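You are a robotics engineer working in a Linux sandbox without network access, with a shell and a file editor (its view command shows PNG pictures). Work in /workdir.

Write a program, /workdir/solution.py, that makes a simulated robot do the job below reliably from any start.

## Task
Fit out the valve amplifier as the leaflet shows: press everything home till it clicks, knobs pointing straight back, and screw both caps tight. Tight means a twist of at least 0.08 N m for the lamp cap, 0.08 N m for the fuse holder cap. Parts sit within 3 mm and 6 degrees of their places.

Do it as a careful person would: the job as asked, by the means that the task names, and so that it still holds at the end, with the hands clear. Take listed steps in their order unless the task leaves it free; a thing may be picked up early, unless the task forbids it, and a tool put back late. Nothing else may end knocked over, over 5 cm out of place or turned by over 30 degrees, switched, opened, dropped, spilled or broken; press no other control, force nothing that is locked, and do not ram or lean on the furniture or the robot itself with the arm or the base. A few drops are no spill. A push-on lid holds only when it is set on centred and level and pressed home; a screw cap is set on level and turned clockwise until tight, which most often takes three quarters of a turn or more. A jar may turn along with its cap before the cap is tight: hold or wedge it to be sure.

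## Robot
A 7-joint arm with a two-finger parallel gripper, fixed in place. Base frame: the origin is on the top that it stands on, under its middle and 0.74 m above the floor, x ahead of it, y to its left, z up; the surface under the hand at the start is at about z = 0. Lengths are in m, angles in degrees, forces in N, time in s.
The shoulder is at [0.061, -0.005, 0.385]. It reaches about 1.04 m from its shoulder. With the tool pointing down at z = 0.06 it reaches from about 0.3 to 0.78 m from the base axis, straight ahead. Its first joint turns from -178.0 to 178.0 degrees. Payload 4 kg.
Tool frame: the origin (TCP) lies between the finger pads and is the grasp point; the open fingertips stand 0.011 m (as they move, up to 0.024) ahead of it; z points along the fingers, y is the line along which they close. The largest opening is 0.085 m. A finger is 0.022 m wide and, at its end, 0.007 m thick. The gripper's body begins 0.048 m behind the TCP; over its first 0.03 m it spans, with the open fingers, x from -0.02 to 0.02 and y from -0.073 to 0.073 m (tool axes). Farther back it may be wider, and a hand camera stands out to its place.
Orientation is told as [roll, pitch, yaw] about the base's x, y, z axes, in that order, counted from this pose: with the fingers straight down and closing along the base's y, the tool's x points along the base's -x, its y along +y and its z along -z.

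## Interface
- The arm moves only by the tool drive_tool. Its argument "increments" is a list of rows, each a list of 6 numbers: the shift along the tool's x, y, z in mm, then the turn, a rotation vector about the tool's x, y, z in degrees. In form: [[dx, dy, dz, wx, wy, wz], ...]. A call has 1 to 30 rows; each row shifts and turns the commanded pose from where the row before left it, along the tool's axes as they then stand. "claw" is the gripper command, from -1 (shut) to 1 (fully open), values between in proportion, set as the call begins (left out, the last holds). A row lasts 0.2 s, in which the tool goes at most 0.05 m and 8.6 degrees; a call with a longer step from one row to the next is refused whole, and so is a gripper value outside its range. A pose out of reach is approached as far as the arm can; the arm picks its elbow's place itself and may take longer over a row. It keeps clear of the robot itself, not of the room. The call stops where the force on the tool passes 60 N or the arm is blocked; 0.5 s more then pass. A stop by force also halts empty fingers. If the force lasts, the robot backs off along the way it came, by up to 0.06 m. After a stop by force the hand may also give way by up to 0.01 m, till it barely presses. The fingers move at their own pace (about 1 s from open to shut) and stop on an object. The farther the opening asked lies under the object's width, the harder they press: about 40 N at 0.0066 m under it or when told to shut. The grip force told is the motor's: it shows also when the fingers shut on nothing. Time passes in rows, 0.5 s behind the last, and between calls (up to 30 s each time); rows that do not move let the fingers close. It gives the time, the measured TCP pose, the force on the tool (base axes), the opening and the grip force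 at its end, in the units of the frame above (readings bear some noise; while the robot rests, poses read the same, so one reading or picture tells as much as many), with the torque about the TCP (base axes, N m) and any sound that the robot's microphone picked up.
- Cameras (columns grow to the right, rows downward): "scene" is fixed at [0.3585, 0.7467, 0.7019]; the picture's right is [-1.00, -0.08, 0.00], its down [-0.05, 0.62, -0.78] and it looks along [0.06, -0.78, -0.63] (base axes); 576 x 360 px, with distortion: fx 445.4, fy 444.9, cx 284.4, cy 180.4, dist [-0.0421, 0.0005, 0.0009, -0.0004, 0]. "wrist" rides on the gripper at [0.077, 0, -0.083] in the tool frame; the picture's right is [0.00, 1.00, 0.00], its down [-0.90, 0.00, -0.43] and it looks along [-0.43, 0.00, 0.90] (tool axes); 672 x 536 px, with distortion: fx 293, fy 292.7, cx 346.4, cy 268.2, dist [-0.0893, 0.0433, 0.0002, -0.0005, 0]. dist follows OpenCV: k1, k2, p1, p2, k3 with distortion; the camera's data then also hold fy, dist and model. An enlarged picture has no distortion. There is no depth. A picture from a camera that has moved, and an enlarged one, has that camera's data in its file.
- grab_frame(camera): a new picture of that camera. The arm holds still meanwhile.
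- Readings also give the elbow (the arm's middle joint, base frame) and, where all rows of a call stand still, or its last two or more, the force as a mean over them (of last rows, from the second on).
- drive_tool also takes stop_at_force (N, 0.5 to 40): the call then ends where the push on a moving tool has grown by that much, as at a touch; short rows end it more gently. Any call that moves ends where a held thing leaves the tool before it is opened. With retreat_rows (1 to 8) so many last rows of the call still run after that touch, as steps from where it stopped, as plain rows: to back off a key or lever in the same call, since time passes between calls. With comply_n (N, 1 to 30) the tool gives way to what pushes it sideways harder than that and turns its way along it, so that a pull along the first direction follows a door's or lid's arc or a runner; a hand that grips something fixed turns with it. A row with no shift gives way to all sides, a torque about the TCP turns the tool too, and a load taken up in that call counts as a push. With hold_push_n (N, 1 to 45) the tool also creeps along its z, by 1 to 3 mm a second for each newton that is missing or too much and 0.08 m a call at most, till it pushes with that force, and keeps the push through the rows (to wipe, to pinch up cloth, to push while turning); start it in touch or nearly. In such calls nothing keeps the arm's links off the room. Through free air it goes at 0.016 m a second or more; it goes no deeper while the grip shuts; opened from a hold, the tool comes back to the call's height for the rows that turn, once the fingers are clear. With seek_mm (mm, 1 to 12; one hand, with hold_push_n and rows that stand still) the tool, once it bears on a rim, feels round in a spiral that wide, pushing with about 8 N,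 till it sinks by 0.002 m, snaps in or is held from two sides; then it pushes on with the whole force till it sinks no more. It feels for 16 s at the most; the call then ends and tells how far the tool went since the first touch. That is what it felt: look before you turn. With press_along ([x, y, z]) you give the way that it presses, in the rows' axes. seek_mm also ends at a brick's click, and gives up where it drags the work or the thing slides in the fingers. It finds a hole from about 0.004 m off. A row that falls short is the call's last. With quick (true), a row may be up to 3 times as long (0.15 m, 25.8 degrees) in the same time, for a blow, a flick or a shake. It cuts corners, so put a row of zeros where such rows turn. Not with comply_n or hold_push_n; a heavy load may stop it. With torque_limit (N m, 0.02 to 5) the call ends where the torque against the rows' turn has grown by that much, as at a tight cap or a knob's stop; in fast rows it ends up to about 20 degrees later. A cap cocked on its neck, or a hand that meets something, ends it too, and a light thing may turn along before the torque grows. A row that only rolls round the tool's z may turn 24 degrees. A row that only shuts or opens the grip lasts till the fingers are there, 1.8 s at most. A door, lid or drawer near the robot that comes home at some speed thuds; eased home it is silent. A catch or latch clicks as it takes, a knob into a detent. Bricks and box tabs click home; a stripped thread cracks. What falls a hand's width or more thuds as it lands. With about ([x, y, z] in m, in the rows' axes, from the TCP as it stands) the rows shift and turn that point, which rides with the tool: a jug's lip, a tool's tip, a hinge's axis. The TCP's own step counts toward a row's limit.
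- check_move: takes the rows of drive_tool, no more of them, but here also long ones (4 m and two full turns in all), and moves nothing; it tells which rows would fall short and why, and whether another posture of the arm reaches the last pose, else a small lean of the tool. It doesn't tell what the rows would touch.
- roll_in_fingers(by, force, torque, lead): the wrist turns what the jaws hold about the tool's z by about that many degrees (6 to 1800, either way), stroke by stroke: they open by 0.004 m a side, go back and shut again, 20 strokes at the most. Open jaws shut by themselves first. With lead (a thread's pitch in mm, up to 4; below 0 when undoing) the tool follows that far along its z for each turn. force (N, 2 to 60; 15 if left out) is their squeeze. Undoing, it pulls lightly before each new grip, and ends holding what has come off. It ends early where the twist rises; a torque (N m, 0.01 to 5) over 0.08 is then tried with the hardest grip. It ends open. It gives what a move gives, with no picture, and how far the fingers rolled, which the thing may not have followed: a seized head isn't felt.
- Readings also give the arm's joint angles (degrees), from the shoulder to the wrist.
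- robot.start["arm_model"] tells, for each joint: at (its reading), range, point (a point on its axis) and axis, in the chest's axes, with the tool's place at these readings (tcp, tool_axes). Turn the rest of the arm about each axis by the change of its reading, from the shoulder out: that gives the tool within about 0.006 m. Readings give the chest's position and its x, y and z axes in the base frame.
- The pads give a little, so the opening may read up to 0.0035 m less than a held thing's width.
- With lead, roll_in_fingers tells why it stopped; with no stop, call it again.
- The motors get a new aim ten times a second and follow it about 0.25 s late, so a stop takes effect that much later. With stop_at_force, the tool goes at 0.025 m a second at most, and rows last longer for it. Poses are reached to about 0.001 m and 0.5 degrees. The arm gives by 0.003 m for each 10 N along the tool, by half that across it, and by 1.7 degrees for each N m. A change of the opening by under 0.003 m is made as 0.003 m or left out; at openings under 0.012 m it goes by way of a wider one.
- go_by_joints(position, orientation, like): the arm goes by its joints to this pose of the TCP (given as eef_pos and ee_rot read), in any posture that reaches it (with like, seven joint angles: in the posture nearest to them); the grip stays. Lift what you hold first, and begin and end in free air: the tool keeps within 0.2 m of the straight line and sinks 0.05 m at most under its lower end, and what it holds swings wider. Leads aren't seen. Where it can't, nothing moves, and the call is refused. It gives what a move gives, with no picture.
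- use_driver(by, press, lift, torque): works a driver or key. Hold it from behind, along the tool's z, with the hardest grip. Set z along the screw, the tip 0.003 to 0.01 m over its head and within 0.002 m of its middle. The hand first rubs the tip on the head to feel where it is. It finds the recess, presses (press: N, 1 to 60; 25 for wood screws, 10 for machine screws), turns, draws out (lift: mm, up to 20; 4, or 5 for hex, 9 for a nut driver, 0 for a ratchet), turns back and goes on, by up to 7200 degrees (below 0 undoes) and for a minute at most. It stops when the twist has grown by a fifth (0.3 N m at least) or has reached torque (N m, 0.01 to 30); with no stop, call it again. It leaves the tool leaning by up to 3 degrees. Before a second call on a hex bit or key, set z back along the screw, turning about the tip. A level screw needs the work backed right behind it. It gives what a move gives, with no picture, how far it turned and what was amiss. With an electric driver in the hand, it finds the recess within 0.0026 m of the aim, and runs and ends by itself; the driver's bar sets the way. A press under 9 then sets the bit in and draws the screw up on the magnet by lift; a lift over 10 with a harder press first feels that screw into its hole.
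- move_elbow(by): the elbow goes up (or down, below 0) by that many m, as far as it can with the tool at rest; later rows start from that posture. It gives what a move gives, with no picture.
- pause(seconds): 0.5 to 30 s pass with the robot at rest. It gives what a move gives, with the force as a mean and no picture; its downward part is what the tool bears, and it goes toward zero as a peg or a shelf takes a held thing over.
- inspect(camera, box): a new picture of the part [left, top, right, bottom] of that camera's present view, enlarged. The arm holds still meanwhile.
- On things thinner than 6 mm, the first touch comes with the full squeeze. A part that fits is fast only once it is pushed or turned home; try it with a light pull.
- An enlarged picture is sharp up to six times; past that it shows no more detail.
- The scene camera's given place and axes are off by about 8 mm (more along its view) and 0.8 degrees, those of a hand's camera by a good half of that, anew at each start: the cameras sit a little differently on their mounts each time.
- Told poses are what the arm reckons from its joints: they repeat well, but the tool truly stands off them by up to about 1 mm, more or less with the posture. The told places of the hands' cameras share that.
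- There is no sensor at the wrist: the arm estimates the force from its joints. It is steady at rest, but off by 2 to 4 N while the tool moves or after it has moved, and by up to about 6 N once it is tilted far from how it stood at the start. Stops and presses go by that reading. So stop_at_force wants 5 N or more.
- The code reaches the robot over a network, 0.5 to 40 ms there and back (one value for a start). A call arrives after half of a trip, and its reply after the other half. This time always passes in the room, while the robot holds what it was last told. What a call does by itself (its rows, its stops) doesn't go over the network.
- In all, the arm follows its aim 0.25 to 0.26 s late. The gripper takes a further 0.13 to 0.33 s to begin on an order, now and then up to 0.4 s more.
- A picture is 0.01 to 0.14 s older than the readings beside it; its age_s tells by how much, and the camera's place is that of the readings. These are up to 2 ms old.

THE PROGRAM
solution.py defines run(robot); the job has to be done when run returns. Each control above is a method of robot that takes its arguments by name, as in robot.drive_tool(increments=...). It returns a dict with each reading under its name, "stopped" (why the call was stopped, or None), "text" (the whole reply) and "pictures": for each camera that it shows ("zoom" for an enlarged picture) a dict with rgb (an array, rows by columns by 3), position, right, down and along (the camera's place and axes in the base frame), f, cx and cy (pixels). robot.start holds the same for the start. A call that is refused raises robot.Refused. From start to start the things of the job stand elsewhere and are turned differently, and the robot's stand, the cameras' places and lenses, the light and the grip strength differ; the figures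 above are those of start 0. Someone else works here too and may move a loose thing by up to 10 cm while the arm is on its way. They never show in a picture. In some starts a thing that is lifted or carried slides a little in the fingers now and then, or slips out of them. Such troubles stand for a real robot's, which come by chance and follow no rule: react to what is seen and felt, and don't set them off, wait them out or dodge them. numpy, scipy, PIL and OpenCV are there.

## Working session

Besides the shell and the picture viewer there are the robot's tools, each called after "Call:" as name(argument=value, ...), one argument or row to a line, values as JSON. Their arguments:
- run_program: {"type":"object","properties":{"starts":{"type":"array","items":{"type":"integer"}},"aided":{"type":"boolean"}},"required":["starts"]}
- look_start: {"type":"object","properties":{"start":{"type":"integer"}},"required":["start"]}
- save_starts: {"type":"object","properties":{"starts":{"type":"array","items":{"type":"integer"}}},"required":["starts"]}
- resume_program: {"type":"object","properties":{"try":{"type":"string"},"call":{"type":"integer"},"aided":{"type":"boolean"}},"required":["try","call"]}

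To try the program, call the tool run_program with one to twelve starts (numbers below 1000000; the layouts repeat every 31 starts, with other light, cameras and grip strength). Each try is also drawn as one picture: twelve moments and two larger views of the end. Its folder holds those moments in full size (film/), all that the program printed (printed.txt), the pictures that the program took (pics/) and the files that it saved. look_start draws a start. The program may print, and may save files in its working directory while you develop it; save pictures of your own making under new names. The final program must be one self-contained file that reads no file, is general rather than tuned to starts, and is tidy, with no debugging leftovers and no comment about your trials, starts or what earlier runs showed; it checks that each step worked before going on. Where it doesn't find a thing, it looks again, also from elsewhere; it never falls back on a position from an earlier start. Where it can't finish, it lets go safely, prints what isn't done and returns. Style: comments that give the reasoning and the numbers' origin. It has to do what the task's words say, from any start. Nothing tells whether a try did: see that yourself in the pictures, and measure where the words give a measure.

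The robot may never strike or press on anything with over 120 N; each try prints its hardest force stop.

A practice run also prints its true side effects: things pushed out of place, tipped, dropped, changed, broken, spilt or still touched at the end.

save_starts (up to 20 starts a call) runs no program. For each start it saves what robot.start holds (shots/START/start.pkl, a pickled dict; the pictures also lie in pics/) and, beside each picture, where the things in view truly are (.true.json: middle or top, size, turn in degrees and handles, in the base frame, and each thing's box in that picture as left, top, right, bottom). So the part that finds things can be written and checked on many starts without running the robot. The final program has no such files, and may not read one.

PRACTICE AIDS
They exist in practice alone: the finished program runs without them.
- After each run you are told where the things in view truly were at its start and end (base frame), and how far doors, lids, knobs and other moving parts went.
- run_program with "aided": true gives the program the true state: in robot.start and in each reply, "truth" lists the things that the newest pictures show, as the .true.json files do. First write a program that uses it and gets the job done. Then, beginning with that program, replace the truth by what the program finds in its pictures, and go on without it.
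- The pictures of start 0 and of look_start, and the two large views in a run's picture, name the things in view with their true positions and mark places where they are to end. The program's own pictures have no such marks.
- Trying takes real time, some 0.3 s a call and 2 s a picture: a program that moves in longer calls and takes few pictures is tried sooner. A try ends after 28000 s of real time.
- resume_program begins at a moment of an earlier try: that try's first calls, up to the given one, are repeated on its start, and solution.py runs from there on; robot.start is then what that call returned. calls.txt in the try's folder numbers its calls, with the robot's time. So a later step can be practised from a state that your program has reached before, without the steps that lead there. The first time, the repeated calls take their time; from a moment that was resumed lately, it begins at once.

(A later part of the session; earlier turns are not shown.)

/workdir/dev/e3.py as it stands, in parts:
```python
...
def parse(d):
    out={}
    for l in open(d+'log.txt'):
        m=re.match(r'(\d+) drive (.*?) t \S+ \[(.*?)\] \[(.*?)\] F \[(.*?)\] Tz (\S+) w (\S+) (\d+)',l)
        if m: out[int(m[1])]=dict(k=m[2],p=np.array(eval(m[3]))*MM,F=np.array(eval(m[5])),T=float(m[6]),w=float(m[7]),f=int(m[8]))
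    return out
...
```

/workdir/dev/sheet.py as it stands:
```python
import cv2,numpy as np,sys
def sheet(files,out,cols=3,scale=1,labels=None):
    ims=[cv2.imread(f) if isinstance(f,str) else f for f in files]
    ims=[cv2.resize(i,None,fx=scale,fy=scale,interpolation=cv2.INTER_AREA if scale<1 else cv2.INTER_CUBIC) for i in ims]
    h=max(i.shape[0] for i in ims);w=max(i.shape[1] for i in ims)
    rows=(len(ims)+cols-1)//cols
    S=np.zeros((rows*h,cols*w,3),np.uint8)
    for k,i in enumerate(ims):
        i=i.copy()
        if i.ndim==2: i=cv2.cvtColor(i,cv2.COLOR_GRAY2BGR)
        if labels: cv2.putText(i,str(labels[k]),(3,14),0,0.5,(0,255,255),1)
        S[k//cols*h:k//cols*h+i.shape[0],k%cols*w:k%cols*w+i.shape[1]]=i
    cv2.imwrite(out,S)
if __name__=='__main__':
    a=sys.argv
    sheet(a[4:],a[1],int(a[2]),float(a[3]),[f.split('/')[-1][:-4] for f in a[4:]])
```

```bash
cd /workdir; python3 dev/rn.py 3 0.62 35:162 1791 35:163 1529 1894 35:164 192 565 35:165 337 1201 35:166 1687 35:167 2602; cat src/30_things.py | sed -n 95,182p
```

```text
# --------------------------------------------------------------------------------------

def ring(x, y, z, radius, spacing):
    """Points and tangents of a level circle, given in mm."""
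    out = heading(np.linspace(0, 360, max(12, int(2 * np.pi * radius / spacing)), endpoint=False))
    return (np.array([x, y, z]) + radius * out) * MM, np.cross(UP, out)


def rectangle(x, y, z, length, width, spacing):
    """Points and tangents of a level rectangle about (x, y), given in mm."""
    points, tangents = [], []
    for along, across, run, off in ((X, Y, length, width), (Y, X, width, length)):
        steps = np.linspace(2 - run / 2, run / 2 - 2, max(2, int(run / spacing)))[:, None]
        for side in (-1, 1):
            points.append(np.array([x, y, z]) + steps * along + side * off / 2 * across)
            tangents.append(np.tile(along, (len(steps), 1)))
    return np.vstack(points) * MM, np.vstack(tangents)


def joined(edges):
    return tuple(np.vstack(column) for column in zip(*edges))


@dataclass(eq=False)
class Fixture:
    """Something that stands on the bench and holds parts. Its frame lies on the bench top."""
    name: str
    hue: str      # of its main face
    top: float    # height of its main face
    size: tuple   # length and width
    edges: tuple  # points and tangents of the edges that pictures show
    boxes: list = field(default_factory=list)  # (low corner, high corner)
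    rods: list = field(default_factory=list)   # (x, y, radius, bottom, top)

    def slabs(self, pose):
        x, y = np.array(self.size) / 2
        return [Box(pose, *box) for box in [((-x, -y, 0), (x, y, self.top))] + self.boxes]

    def solids(self, pose):
        return self.slabs(pose) + [Rod(pose, *rod) for rod in self.rods]

    def face(self, pose):
        """Points all over the main face."""
        x, y = grid(*[np.arange(8 - side / 2, side / 2 - 7, 6) for side in self.size])
        return pose.place(np.c_[x, y, 0 * x + self.top] * MM)


# The chassis: x runs from the GAIN end to the FUSE end, y to the back (the transformers' side).
SHAFTS = [(-155 + 44 * i, -68) for i in range(6)]
PREAMP_SOCKETS = [(-150, -2), (-95, -2), (-40, -2)]
BIG_SOCKETS = [(25, -2), (87, -2), (150, -2)]
LAMP_HOLDER, FUSE_HOLDER = (115, -68), (162, -68)
CHASSIS = Fixture(
    "chassis", "plate", 52, (380, 200),
    joined([rectangle(0, 0, 52, 372, 192, 5)]
           + [ring(*at, *zr, 3) for at in PREAMP_SOCKETS for zr in ((52, 16.4), (70, 11.8))]
           + [ring(*at, *zr, 3) for at in BIG_SOCKETS for zr in ((52, 20), (64.4, 16), (62.8, 10.4))]
           + [ring(*at, 63.6, 3, 2) for at in SHAFTS]
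           + [ring(*LAMP_HOLDER, *zr, 3) for zr in ((58, 11), (66, 8), (64.8, 5.2))]
           + [ring(*FUSE_HOLDER, *zr, 3) for zr in ((52, 10.5), (68, 10.5), (76, 7))]
           + [ring(-60, 68, 101.6, 16.4, 3)]
           + [ring(x, y, 52.5, 3, 2) for x in (-180, 180) for y in (-90, 90)]),
    boxes=[((-18, 47, 52), (48, 94, 108)), ((85, 44, 52), (165, 96, 114))],
    rods=([(*at, 12.3, 52, 70) for at in PREAMP_SOCKETS] + [(*at, 16, 52, 64.5) for at in BIG_SOCKETS]
          + [(*at, 3, 52, 65) for at in SHAFTS] + [(-60, 68, 16.5, 52, 102)]
          + [(*LAMP_HOLDER, 11, 52, 58), (*LAMP_HOLDER, 8, 52, 66),
             (*FUSE_HOLDER, 10.5, 52, 68), (*FUSE_HOLDER, 7, 52, 76)]))

# The felt tray, with a drilled block for the fuse and the bulb at its front.
FUSE_HOLE, BULB_HOLE = (30, -72), (70, -72)
TRAY = Fixture("tray", "felt", 8, (196, 186),
               joined([rectangle(0, 0, 8, 192, 182, 4), rectangle(50, -72, 18, 76, 28, 3)]),
               boxes=[((12, -86, 8), (88, -58, 18))])

# The wooden rack for the valves, with the small holes at its front.
SMALL_HOLES = [(x, -32) for x in (-60, 0, 60)]
LARGE_HOLES = [(x, 30) for x in (-60, 0, 60)]
RACK = Fixture("rack", "rack", 20, (176, 124), rectangle(0, 0, 20, 176, 124, 3))

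# The leaflet stands behind the chassis and leans back. Its frame is at the middle of its foot.
LEAFLET_FACE, LEAFLET_HALF, LEAFLET_HEIGHT = Pose(rot=about(X, -28.4)), 210, 301


def leaflet_solid(pose, margin):
    return Box(pose @ LEAFLET_FACE, (-LEAFLET_HALF - margin, -margin, 0),
               (LEAFLET_HALF + margin, 60 + margin, LEAFLET_HEIGHT + margin / 4))
```

View /workdir/view/a.png

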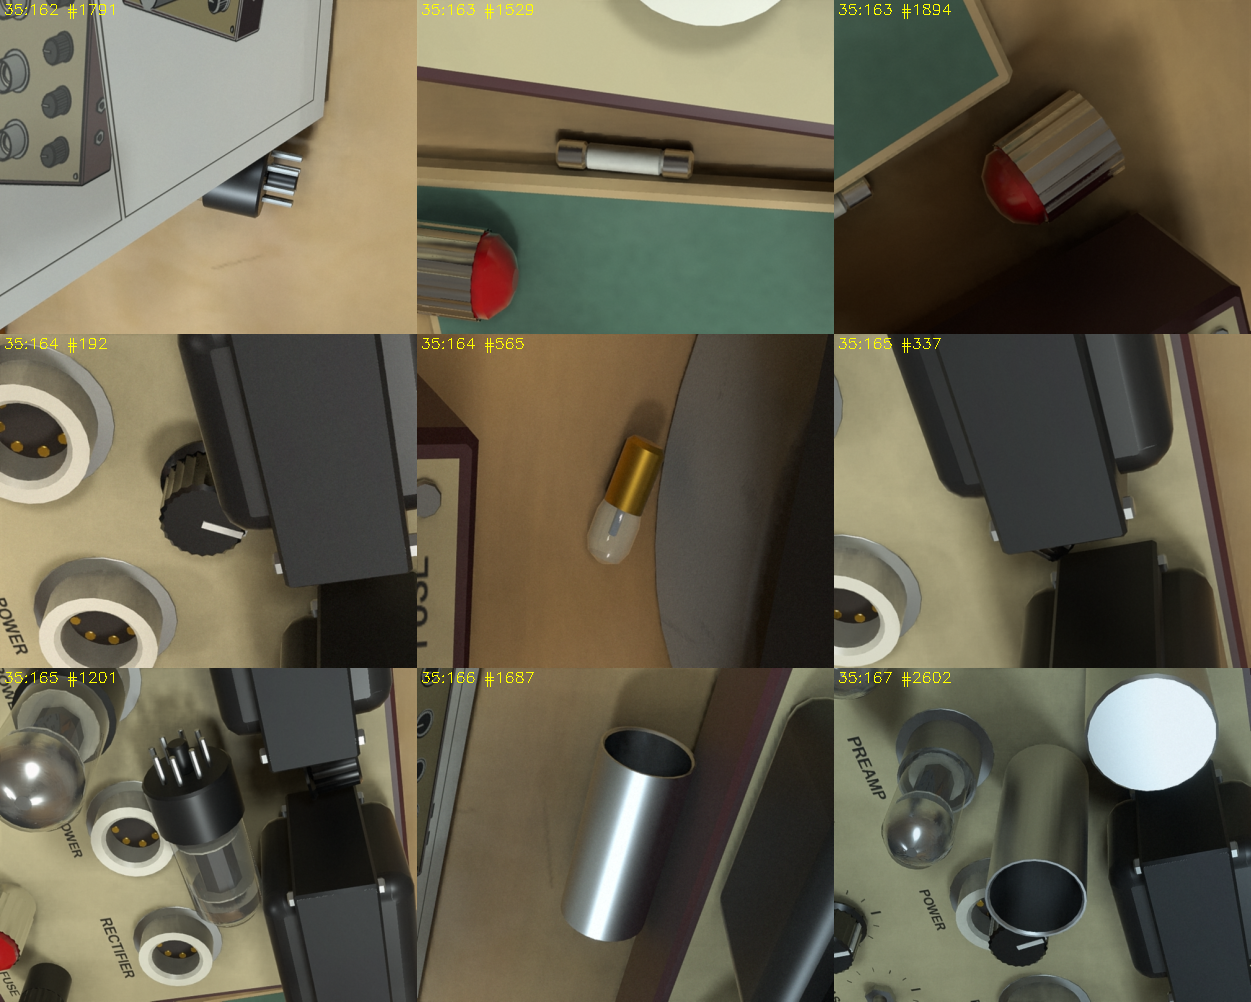

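```bash
cd /workdir; ls; cat build.sh; wc -l src/*
```

```text
build.sh
dev
pics
runs
shots
solution.py
src
start0
view
#!/bin/bash
cd /workdir; cat src/*.py > dev/sol.py; [ "$1" = "-n" ] || cat src/*.py "$@" > solution.py
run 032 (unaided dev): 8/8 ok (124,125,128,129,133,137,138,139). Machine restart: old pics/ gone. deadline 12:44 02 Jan
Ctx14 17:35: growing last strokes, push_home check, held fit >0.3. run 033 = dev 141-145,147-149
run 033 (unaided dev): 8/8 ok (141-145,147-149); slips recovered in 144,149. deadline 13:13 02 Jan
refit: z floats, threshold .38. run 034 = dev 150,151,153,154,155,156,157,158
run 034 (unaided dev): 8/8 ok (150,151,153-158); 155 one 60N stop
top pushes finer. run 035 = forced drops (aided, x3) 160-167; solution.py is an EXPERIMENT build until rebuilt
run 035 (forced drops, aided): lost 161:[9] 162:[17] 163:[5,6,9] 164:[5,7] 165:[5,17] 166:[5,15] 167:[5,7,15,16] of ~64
    12 src/05_head.py
   167 src/10_geometry.py
   129 src/20_robot.py
   139 src/25_pictures.py
   182 src/30_things.py
   171 src/35_parts.py
   256 src/40_vision.py
   119 src/50_arm.py
   100 src/55_bench.py
   307 src/57_finding.py
   150 src/60_motion.py
   375 src/65_grips.py
   253 src/70_survey.py
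   351 src/80_handling.py
   140 src/90_job.py
  2851 total
```

```bash
cd /workdir; ./build.sh; python3 -c "import ast;ast.parse(open('solution.py').read())"; awk 'length>110{print FILENAME": "FNR}' solution.py; cat src/05_head.py src/10_geometry.py src/20_robot.py src/25_pictures.py
```

```text
"""Fits out the valve amplifier, in the leaflet's order: six knobs, the fuse and the bulb, their two
caps, three preamp valves, their shields, two power valves and the rectifier.

All is found with the wrist camera. It is calibrated on the chassis, whose shape is known; then
models of the tray, the rack and the parts are fitted to the edges in its pictures. Parts that have
toppled or rolled away are sought by their colours. For each part a planner picks a grip that clears
everything known, both where the part is and at its seat, if need be by way of a free place.

Each step is checked: a grasp by the opening and by a picture of the part in the hand, a push fit by
its click, a knob by its pointer, and a cap by the twist that it bears. After any mishap the robot
looks again and plans anew.
"""
import collections
import contextlib
import functools
import itertools
from dataclasses import dataclass, field

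import cv2
import numpy as np
from scipy.spatial.transform import Rotation

MM = 1e-3
X, Y, UP = np.eye(3)
POINTING_DOWN = np.diag([-1.0, 1.0, -1.0])  # the tool's axes at roll = pitch = yaw = 0


class Trouble(Exception):
    """A step did not work out. Around `place`, if given, things may not be as they were."""

    def __init__(self, what, place=None):
        super().__init__(what)
        self.place = place


class Dropped(Trouble):
    """The part in the hand has slipped out."""


class Hopeless(Exception):
    """The job cannot be finished."""


# --------------------------------------------------------------------------------------
# Geometry. Lengths are in m and angles in degrees, save in tables marked as mm.
# --------------------------------------------------------------------------------------

def dot(a, b):
    return np.einsum("...i,...i->...", a, b)


def norm(v):
    return np.sqrt(dot(v, v))


def unit(v):
    v = np.asarray(v, float)
    return v / np.maximum(norm(v), 1e-12)[..., None]


def apply(rot, v):
    return np.einsum("...ij,...j->...i", rot, v)


def turn(rotvec):
    """Rotation matrices for rotation vectors, in any array shape."""
    rotvec = np.array(rotvec, float)
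    flat = Rotation.from_rotvec(rotvec.reshape(-1, 3), degrees=True).as_matrix()
    return flat.reshape(rotvec.shape + (3,))


def about(axis, angle):
    """Rotation matrices about one unit axis, for an array of angles."""
    angle = np.radians(angle)[..., None, None]
    cross = np.cross(np.eye(3), axis)
    return np.eye(3) + np.sin(angle) * cross + (1 - np.cos(angle)) * (cross @ cross)


def rotvec_of(rot):
    return Rotation.from_matrix(rot).as_rotvec(degrees=True)


def heading(angle):
    a = np.radians(angle)
    return np.stack([np.cos(a), np.sin(a), 0 * a], -1)


def bearing(v):
    v = np.asarray(v)
    return np.degrees(np.arctan2(v[..., 1], v[..., 0]))


def wrap(angle):
    return (angle + 180) % 360 - 180


def angle_between(a, b):
    return np.degrees(np.arccos(np.clip(dot(unit(a), unit(b)), -1, 1)))


def frame_along(axis):
    """Axes whose z is `axis`; x and y stay as near the base's as a plain tilt leaves them."""
    side = np.cross(UP, axis)
    side = np.where(norm(side)[..., None] < 1e-9, X, side)
    return turn(unit(side) * angle_between(UP, axis)[..., None])


def least_turn(a, b):
    """The smallest rotation that takes one direction into another."""
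    return turn(unit(np.cross(a, b)) * angle_between(a, b))


def grid(*axes):
    """All combinations of the given values, one flat array for each argument."""
    return [a.ravel() for a in np.meshgrid(*[np.asarray(a, float) for a in axes], indexing="ij")]


class Pose:
    """A place and its axes, or an array of them."""

    def __init__(self, pos=(0, 0, 0), rot=np.eye(3)):
        pos, rot = np.asarray(pos, float), np.asarray(rot, float)
        shape = np.broadcast_shapes(pos.shape[:-1], rot.shape[:-2])
        self.pos = np.broadcast_to(pos, shape + (3,))
        self.rot = np.broadcast_to(rot, shape + (3, 3))

    def __matmul__(self, other):
        return Pose(self.pos + apply(self.rot, other.pos), self.rot @ other.rot)

    def __getitem__(self, index):
        return Pose(self.pos[index], self.rot[index])

    def __len__(self):
        return len(self.pos)

    def __bool__(self):
        return True

    @property
    def axis(self):
        return self.rot[..., 2]

    @property
    def yaw(self):
        return bearing(self.rot[..., 0])

    def inverse(self):
        back = np.swapaxes(self.rot, -1, -2)
        return Pose(-apply(back, self.pos), back)

    def shifted(self, by):
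        return Pose(self.pos + by, self.rot)

    def turned(self, rot, pivot):
        return Pose(pivot + apply(rot, self.pos - pivot), rot @ self.rot)

    def place(self, points):
        """Points given in these axes, in the outer ones (for an array of poses: pose by point)."""
        points = np.asarray(points, float)
        pos = self.pos if points.ndim == 1 else self.pos[..., None, :]
        return points @ np.swapaxes(self.rot, -1, -2) + pos

    def local(self, points):
        return (points - self.pos) @ self.rot

    def toward(self, other, share):
        """Poses at these shares of the straight way to another pose."""
        share = np.asarray(share, float)[..., None]
        return Pose(self.pos + share * (other.pos - self.pos),
                    self.rot @ turn(share * rotvec_of(self.rot.T @ other.rot)))


HALF_TURN = Pose(rot=about(UP, 180.0))


def level_pose(x, y, z, yaw):
    return Pose(np.stack(np.broadcast_arrays(x, y, z), -1), about(UP, yaw))


# --------------------------------------------------------------------------------------
# The arm's links and the hand's shape
# --------------------------------------------------------------------------------------

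# Link lengths and sideways offsets follow from the joint axes in robot.start["arm_model"].
SHOULDER = np.array([0.060, 0.0, 0.385])
UPPER_ARM, FOREARM, WRIST_TO_TCP = 0.4208, 0.3143, 0.3098
SHOULDER_ASIDE, ELBOW_ASIDE = -0.0118, 0.0128
# The joints' ranges, less some room for corrections. The elbow (joint 4, 145 degrees) keeps
# the wrist 0.245 m from the shoulder, so places near the base need a leaning tool.
JOINT_LIMIT = np.array([150, 118, 165, 142, 160, 110, 165])
BEFORE_POST = 106  # joint 1: any farther to the left, the arm gets behind the post on its foot plate


def tool_pose(q):
    """The tool's pose at these joint angles."""
    q = np.moveaxis(np.asarray(q, float), -1, 0)
    shoulder = about(UP, q[0]) @ about(Y, q[1])
    upper = shoulder @ about(UP, -q[2])
    fore = upper @ about(Y, q[3])
    rot = fore @ about(UP, -q[4]) @ about(Y, q[5]) @ about(UP, 180 - q[6])
    return Pose(SHOULDER + SHOULDER_ASIDE * shoulder[..., 1] + upper @ [0, ELBOW_ASIDE, UPPER_ARM]
                + FOREARM * fore[..., 2] + WRIST_TO_TCP * rot[..., 2], rot)


def all_postures(tool, swivels):
    """Joint angles for tool poses: (pose, choice, joint), with joint 3 at each of `swivels` and
    the wrist bent either way; and how awkward each is (infinite where it is out of range)."""
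    wrist = (tool.pos - WRIST_TO_TCP * tool.axis - SHOULDER)[..., None, :]
    s3, c3 = np.sin(np.radians(swivels)), np.cos(np.radians(swivels))
    # The wrist's distance from the shoulder is a * cos(q4) + b * sin(q4) + a constant.
    a, b = 2 * UPPER_ARM * FOREARM, -2 * SHOULDER_ASIDE * FOREARM * s3
    rest = (dot(wrist, wrist) - UPPER_ARM ** 2 - FOREARM ** 2 - SHOULDER_ASIDE ** 2
            - ELBOW_ASIDE ** 2 - 2 * SHOULDER_ASIDE * ELBOW_ASIDE * c3)
    q4 = np.arctan2(b, a) + np.arccos(np.clip(rest / np.hypot(a, b), -1, 1))
    ahead = FOREARM * np.sin(q4) * c3 + ELBOW_ASIDE * s3
    aside = SHOULDER_ASIDE + ELBOW_ASIDE * c3 - FOREARM * np.sin(q4) * s3
    out = np.sqrt(np.maximum(dot(wrist[..., :2], wrist[..., :2]) - aside ** 2, 0))
    q1 = bearing(wrist) - np.degrees(np.arctan2(aside, out))
    q2 = np.degrees(np.arctan2(out, wrist[..., 2])
                    - np.arctan2(ahead, UPPER_ARM + FOREARM * np.cos(q4)))
    q3, q4 = swivels + 0 * q4, np.degrees(q4)
    fore = about(UP, q1) @ about(Y, q2) @ about(UP, -q3) @ about(Y, q4)
    m = np.swapaxes(fore, -1, -2) @ tool.rot[..., None, :, :]
    q5, q6 = -bearing(m[..., 2]), angle_between(m[..., 2], UP)
    q7 = 180 - np.degrees(np.arctan2(m[..., 2, 1], -m[..., 2, 0]))
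    q = wrap(np.concatenate([np.stack([q1, q2, q3, q4, q5, q6, q7], -1),
                             np.stack([q1, q2, q3, q4, q5 + 180, -q6, q7 + 180], -1)], -2))
    # A straight wrist is harmless while joint 6 can still pitch the tool (joint 5 near 0).
    nimble = np.hypot(np.sin(np.radians(q[..., 5])), 0.4 * np.cos(np.radians(q[..., 4])))
    room = JOINT_LIMIT - np.abs(q)
    cost = ((q[..., 2] / 40) ** 2 + (q[..., 4] / 110) ** 2 + 4 * np.maximum(0, 0.4 - nimble)
            # Rows rarely bend the wrist backward by much, nor backward and aside at once.
            + (np.minimum(q[..., 5] + 30, 0) / 50) ** 2 + (q[..., 5] < 0) * (q[..., 4] / 65) ** 2
            + (np.maximum(0, 1 - room[..., 3:] / [6, 25, 25, 25]) ** 2).sum(-1))
    fine = ((room > 0).all(-1) & (q[..., 0] < BEFORE_POST) & (q[..., 3] > 15) & (nimble > 0.2)
            & (np.tile(out, 2) > 0.05))
    return q, np.where(fine, cost, np.inf)


def posture(tool, near=None):
    """The handiest joint angles for tool poses, and their cost; `near` favours like angles."""
    q, cost = all_postures(tool, np.array([0, 5, -5, 11, -11, 19, -19, 29, -29, 41, -41, 55, -55.]))
    if near is not None:
        cost = cost + norm((q - near) * [1, 1, 1, 1, 1, 1, 0.4]) / 60
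    best = cost.argmin(-1)[..., None]
    return (np.take_along_axis(q, best[..., None], -2)[..., 0, :],
            np.take_along_axis(cost, best, -1)[..., 0])


def tip_reach(width):
    """How far the fingertips stand ahead of the TCP: they swing on links 57.5 mm long, which
    gives the 11 mm (open) to 24 mm (nearly shut) that the robot's description names."""
    return np.sqrt(0.0575 ** 2 - (width / 2 - 0.0057) ** 2) - 0.033


def hand_blocks(width):
    """The hand as convex blocks: (corners in the tool's frame, spacing of test points).
    Sizes in mm, from the robot's description and from pictures of the hand."""
    gap, tip = width / 2 / MM, tip_reach(width) / MM
    swing = np.arcsin(37 / 57.5) - np.arcsin((gap - 5.7) / 57.5)
    knuckle_y, knuckle_z = 30.6 + 31.8 * np.cos(swing - 0.13), -83.5 + 31.8 * np.sin(swing - 0.13)
    finger = [  # two cross-sections each: (half width in x, least y, greatest y, z); spacing
        ((11, gap, gap + 7, tip), (11, gap, gap + 7.5, tip - 11), 3.7),
        ((11, gap, gap + 12, tip - 11), (11, gap, gap + 15, tip - 34), 6),
        ((14, gap, gap + 17, tip - 34), (14, gap + 2, gap + 31, tip - 46), 8),
        ((20, gap + 1, gap + 14, tip - 41), (20, 6, 22, -78), 11),
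        ((14, gap + 18, gap + 31, tip - 48), (14, knuckle_y - 7, knuckle_y + 9, knuckle_z - 6), 11)]
    blocks = []
    for (near, far, spacing), side in itertools.product(finger, (1, -1)):
        blocks.append(([(x * half, side * y, z) for half, low, high, z in (near, far)
                        for y in (low, high) for x in (-1, 1)], spacing))
    for (xs, ys, zs), spacing in [
            (((-20, 20), (-42, 42), (-62, -90)), 13),     # palm
            (((-36, 36), (-38, 38), (-80, -140)), 16),    # the gripper's round base
            (((-54, -36), (-16, 16), (-84, -120)), 12),   # plug opposite the camera
            (((36, 66), (-8, 8), (-88, -118)), 14),       # camera's bracket
            (((62, 99), (-15, 15), (-76, -113)), 12),     # camera
            (((36, 76), (-47, 47), (-140, -182)), 20)]:   # housing on the wrist
        blocks.append(([(x, y, z) for z in zs for y in ys for x in xs], spacing))
    return [(np.array(corners, float) * MM, spacing * MM) for corners, spacing in blocks]


def clustered(balls, size=20):
    """Balls (x, y, z, radius) in compact groups of equal size, by halving again and again."""
    if len(balls) <= size:
        return np.resize(balls, (1, size, 4))
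    balls = balls[balls[:, np.ptp(balls[:, :3], axis=0).argmax()].argsort()]
    half = size * -(-len(balls) // (2 * size))
    return np.concatenate([clustered(balls[:half], size), clustered(balls[half:], size)])


@functools.lru_cache(64)
def hand_balls(width):
    """Groups of balls that cover the hand and the wrist, for tests of clearance.
    Coarser blocks get larger balls, so that nothing slips through between them."""
    balls = []
    for corners, spacing in hand_blocks(width):
        cube = corners.reshape(2, 2, 2, 3)
        counts = [int(np.ceil(norm(np.diff(cube, axis=k)).max() / spacing)) + 1 for k in range(3)]
        shares = np.stack(grid(*[np.linspace(0, 1, n) for n in counts]), -1)
        shares = shares[((shares == 0) | (shares == 1)).any(1)]
        weights = [np.stack([1 - s, s], -1) for s in shares.T]
        points = np.einsum("na,nb,nc,abcd->nd", *weights, cube)
        balls.append(np.c_[points, np.full(len(points), max(0, spacing - 4 * MM) / 4)])
    wrist = [(0, 0, -z, 0.048) for z in np.arange(0.16, 0.28, 0.025)] + [(0, 0, -WRIST_TO_TCP, 0.075)]
    return np.concatenate([clustered(np.vstack(balls)), clustered(np.array(wrist))])


# --------------------------------------------------------------------------------------
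# Pictures
# --------------------------------------------------------------------------------------

# Colours are judged after the chassis's cream plate has been balanced to PLATE_RGB. A hue is
# 100 * log(red / green) and 100 * log(blue / green); shade moves it along the line given here.
PLATE_RGB = np.array([175, 170, 137])
HUES = {"grey": ((-7, 4), (5, -12)), "brass": ((10, -62), (38, -160)), "rust": ((40, -42), (55, -65)),
        "red": ((75, 0), (170, 0)), "bench": ((13, -32), (40, -88)), "rack": ((18, -19), (33, -48)),
        "felt": ((-19, -22), (-45, -17)), "cloth": ((-21, 24), (-65, 70)),
        "maroon": ((28, 0), (55, -15)), "plate": ((3, -24), (8, -32))}
GREY, BRASS, RUST, RED, WOOD, BLACK, CLOTH = range(7)  # a picture's tints; wood is bench or rack
HUE_RANGE = 170


@functools.cache
def hue_table():
    """For each hue, how like it is to each of HUES (0 to 1)."""
    steps = np.arange(-HUE_RANGE, HUE_RANGE + 1)
    hues = np.stack(np.meshgrid(steps, steps, indexing="ij"), -1)[:, :, None]
    start, end = np.moveaxis(np.array(list(HUES.values()), float), 1, 0)
    share = np.clip(dot(hues - start, end - start) / dot(end - start, end - start), 0, 1)
    likeness = np.exp(-norm(hues - start - share[..., None] * (end - start)) / 3)
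    return (likeness / likeness.sum(-1, keepdims=True)).astype(np.float32)


def sample(image, px):
    """Bilinear samples of an image at pixel places of any array shape; 0 outside it."""
    flat = px.reshape(-1, 2).astype(np.float32)
    padded = np.zeros((-(-max(len(flat), 1) // 256) * 256, 2), np.float32)
    padded[:len(flat)] = flat
    values = cv2.remap(image, padded.reshape(-1, 256, 2), None, cv2.INTER_LINEAR)
    return values.reshape(len(padded), -1)[:len(flat)].reshape(px.shape[:-1] + image.shape[2:])


def told_pose(data):
    """A camera's pose as its picture's data tell it. Its axes are right, down and along."""
    axes = np.stack([data["right"], data["down"], data["along"]], -1)
    return Pose(data["position"], Rotation.from_matrix(axes).as_matrix())


@dataclass
class Calibration:
    mount: Pose                                      # the told camera pose in the tool's frame
    mount_error: Pose = field(default_factory=Pose)  # takes the told camera pose to the true one
    plate_rgb: tuple = tuple(PLATE_RGB)              # the plate's colour in today's light

    def balanced(self, rgb):
        return (rgb * (PLATE_RGB / self.plate_rgb)).astype(np.float32)

    def darkness(self, rgb):
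        """1 up to a third of the plate's brightness, 0 from half of it on."""
        return np.clip((85 - self.balanced(rgb)[..., 1]) / 30, 0, 1)

    def likeness(self, rgb):
        """How like each of HUES these colours are."""
        logs = 100 * np.log(self.balanced(rgb) + 5)  # the 5 keeps grain from colouring dark places
        red, blue = (np.clip(logs[..., k] - logs[..., 1], -HUE_RANGE, HUE_RANGE).round().astype(int)
                     for k in (0, 2))
        return hue_table()[red + HUE_RANGE, blue + HUE_RANGE]


class Picture:
    """A picture from the wrist camera, taken with the fingers `width` apart. What it shows
    within `margin` of the fingers is not used."""

    def __init__(self, data, calibration, width, margin=3 * MM):
        self.rgb, self.calibration = np.asarray(data["rgb"]), calibration
        self.told = told_pose(data)
        self.tool = self.told @ calibration.mount.inverse()
        self.focal = np.array([data["f"], data.get("fy", data["f"])])
        self.centre = np.array([data["cx"], data["cy"]]) - 0.5  # told from the pixels' corners
        self.dist = np.array(data.get("dist", np.zeros(5)), float)
        self.size = np.array(self.rgb.shape[1::-1])
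        hand = self.covered([self.tool.place(corners) for corners, _ in hand_blocks(width)[:12]], margin)
        self.open = np.pad(255 * (1 - hand)[4:-4, 4:-4], 4)
        tone = self.tone()
        dx, dy = (cv2.Sobel(tone, -1, *order, scale=1 / 8) for order in ((1, 0), (0, 1)))
        self.tensor = np.dstack([dot(dx, dx), dot(dx, dy), dot(dy, dy)])
        self.grain = max(float(np.median(np.sqrt(self.tensor[..., 0] + self.tensor[..., 2]))), 0.03)

    @property
    def pose(self):
        return self.told @ self.calibration.mount_error

    def tone(self):
        """The square root of the brightness, which evens out edges in shade and in glare."""
        return cv2.GaussianBlur(np.sqrt(self.rgb.astype(np.float32)), (0, 0), 0.7)

    def tints(self):
        """For each pixel, how much it has of each tint (0 to 255)."""
        rgb = cv2.GaussianBlur(self.rgb.astype(np.float32), (0, 0), 0.8)
        like = self.calibration.likeness(rgb)
        black = like[..., GREY] * self.calibration.darkness(rgb)
        bench, rack, cloth = (like[..., list(HUES).index(hue)] for hue in ("bench", "rack", "cloth"))
        return (255 * np.dstack([like[..., :WOOD], bench + rack, black, cloth])).astype(np.uint8)

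    def cloth(self):
        """The pixels that show the cloth, but for a border of two."""
        smooth = cv2.GaussianBlur(self.tints[..., CLOTH], (0, 0), 1.3)
        return cv2.erode((smooth > 165).astype(np.uint8), np.ones((5, 5)))

    def veiled(self, points):
        """Which of these points of a part have the cloth in front of them."""
        return sample(self.cloth, self.project(points)) > 0

    def project(self, points, pose=None):
        local = (pose or self.pose).local(points)
        xy = np.clip(local[..., :2] / np.maximum(local[..., 2:], 1e-3), -3, 3)
        if self.dist.any():
            k1, k2, p1, p2 = self.dist[:4]
            r2 = np.minimum(dot(xy, xy), 3)[..., None]
            xy = xy * (1 + k1 * r2 + k2 * r2 ** 2 + 2 * (xy @ [p2, p1])[..., None]) + r2 * [p2, p1]
        return xy * self.focal + self.centre

    def pixel_size(self, point):
        return self.pose.local(point)[..., 2] / self.focal[0]

    def covered(self, bodies, margin):
        """Which pixels show one of these convex bodies, each given by its corners."""
        mask = np.zeros(self.rgb.shape[:2], np.uint8)
        for corners in bodies:
            points = (corners[:, None] + margin * np.vstack([np.eye(3), -np.eye(3)])).reshape(-1, 3)
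            px = self.project(points[self.pose.local(points)[:, 2] > 5 * MM])
            if len(px) > 2:
                cv2.fillConvexPoly(mask, cv2.convexHull(px.round().astype(np.int32)), 1)
        return mask

    def shows(self, px):
        return sample(self.open, px) == 255

    def colours(self, points):
        """The colours of those points that lie in the picture."""
        px = self.project(points)
        return sample(self.rgb, px[self.shows(px)])
```

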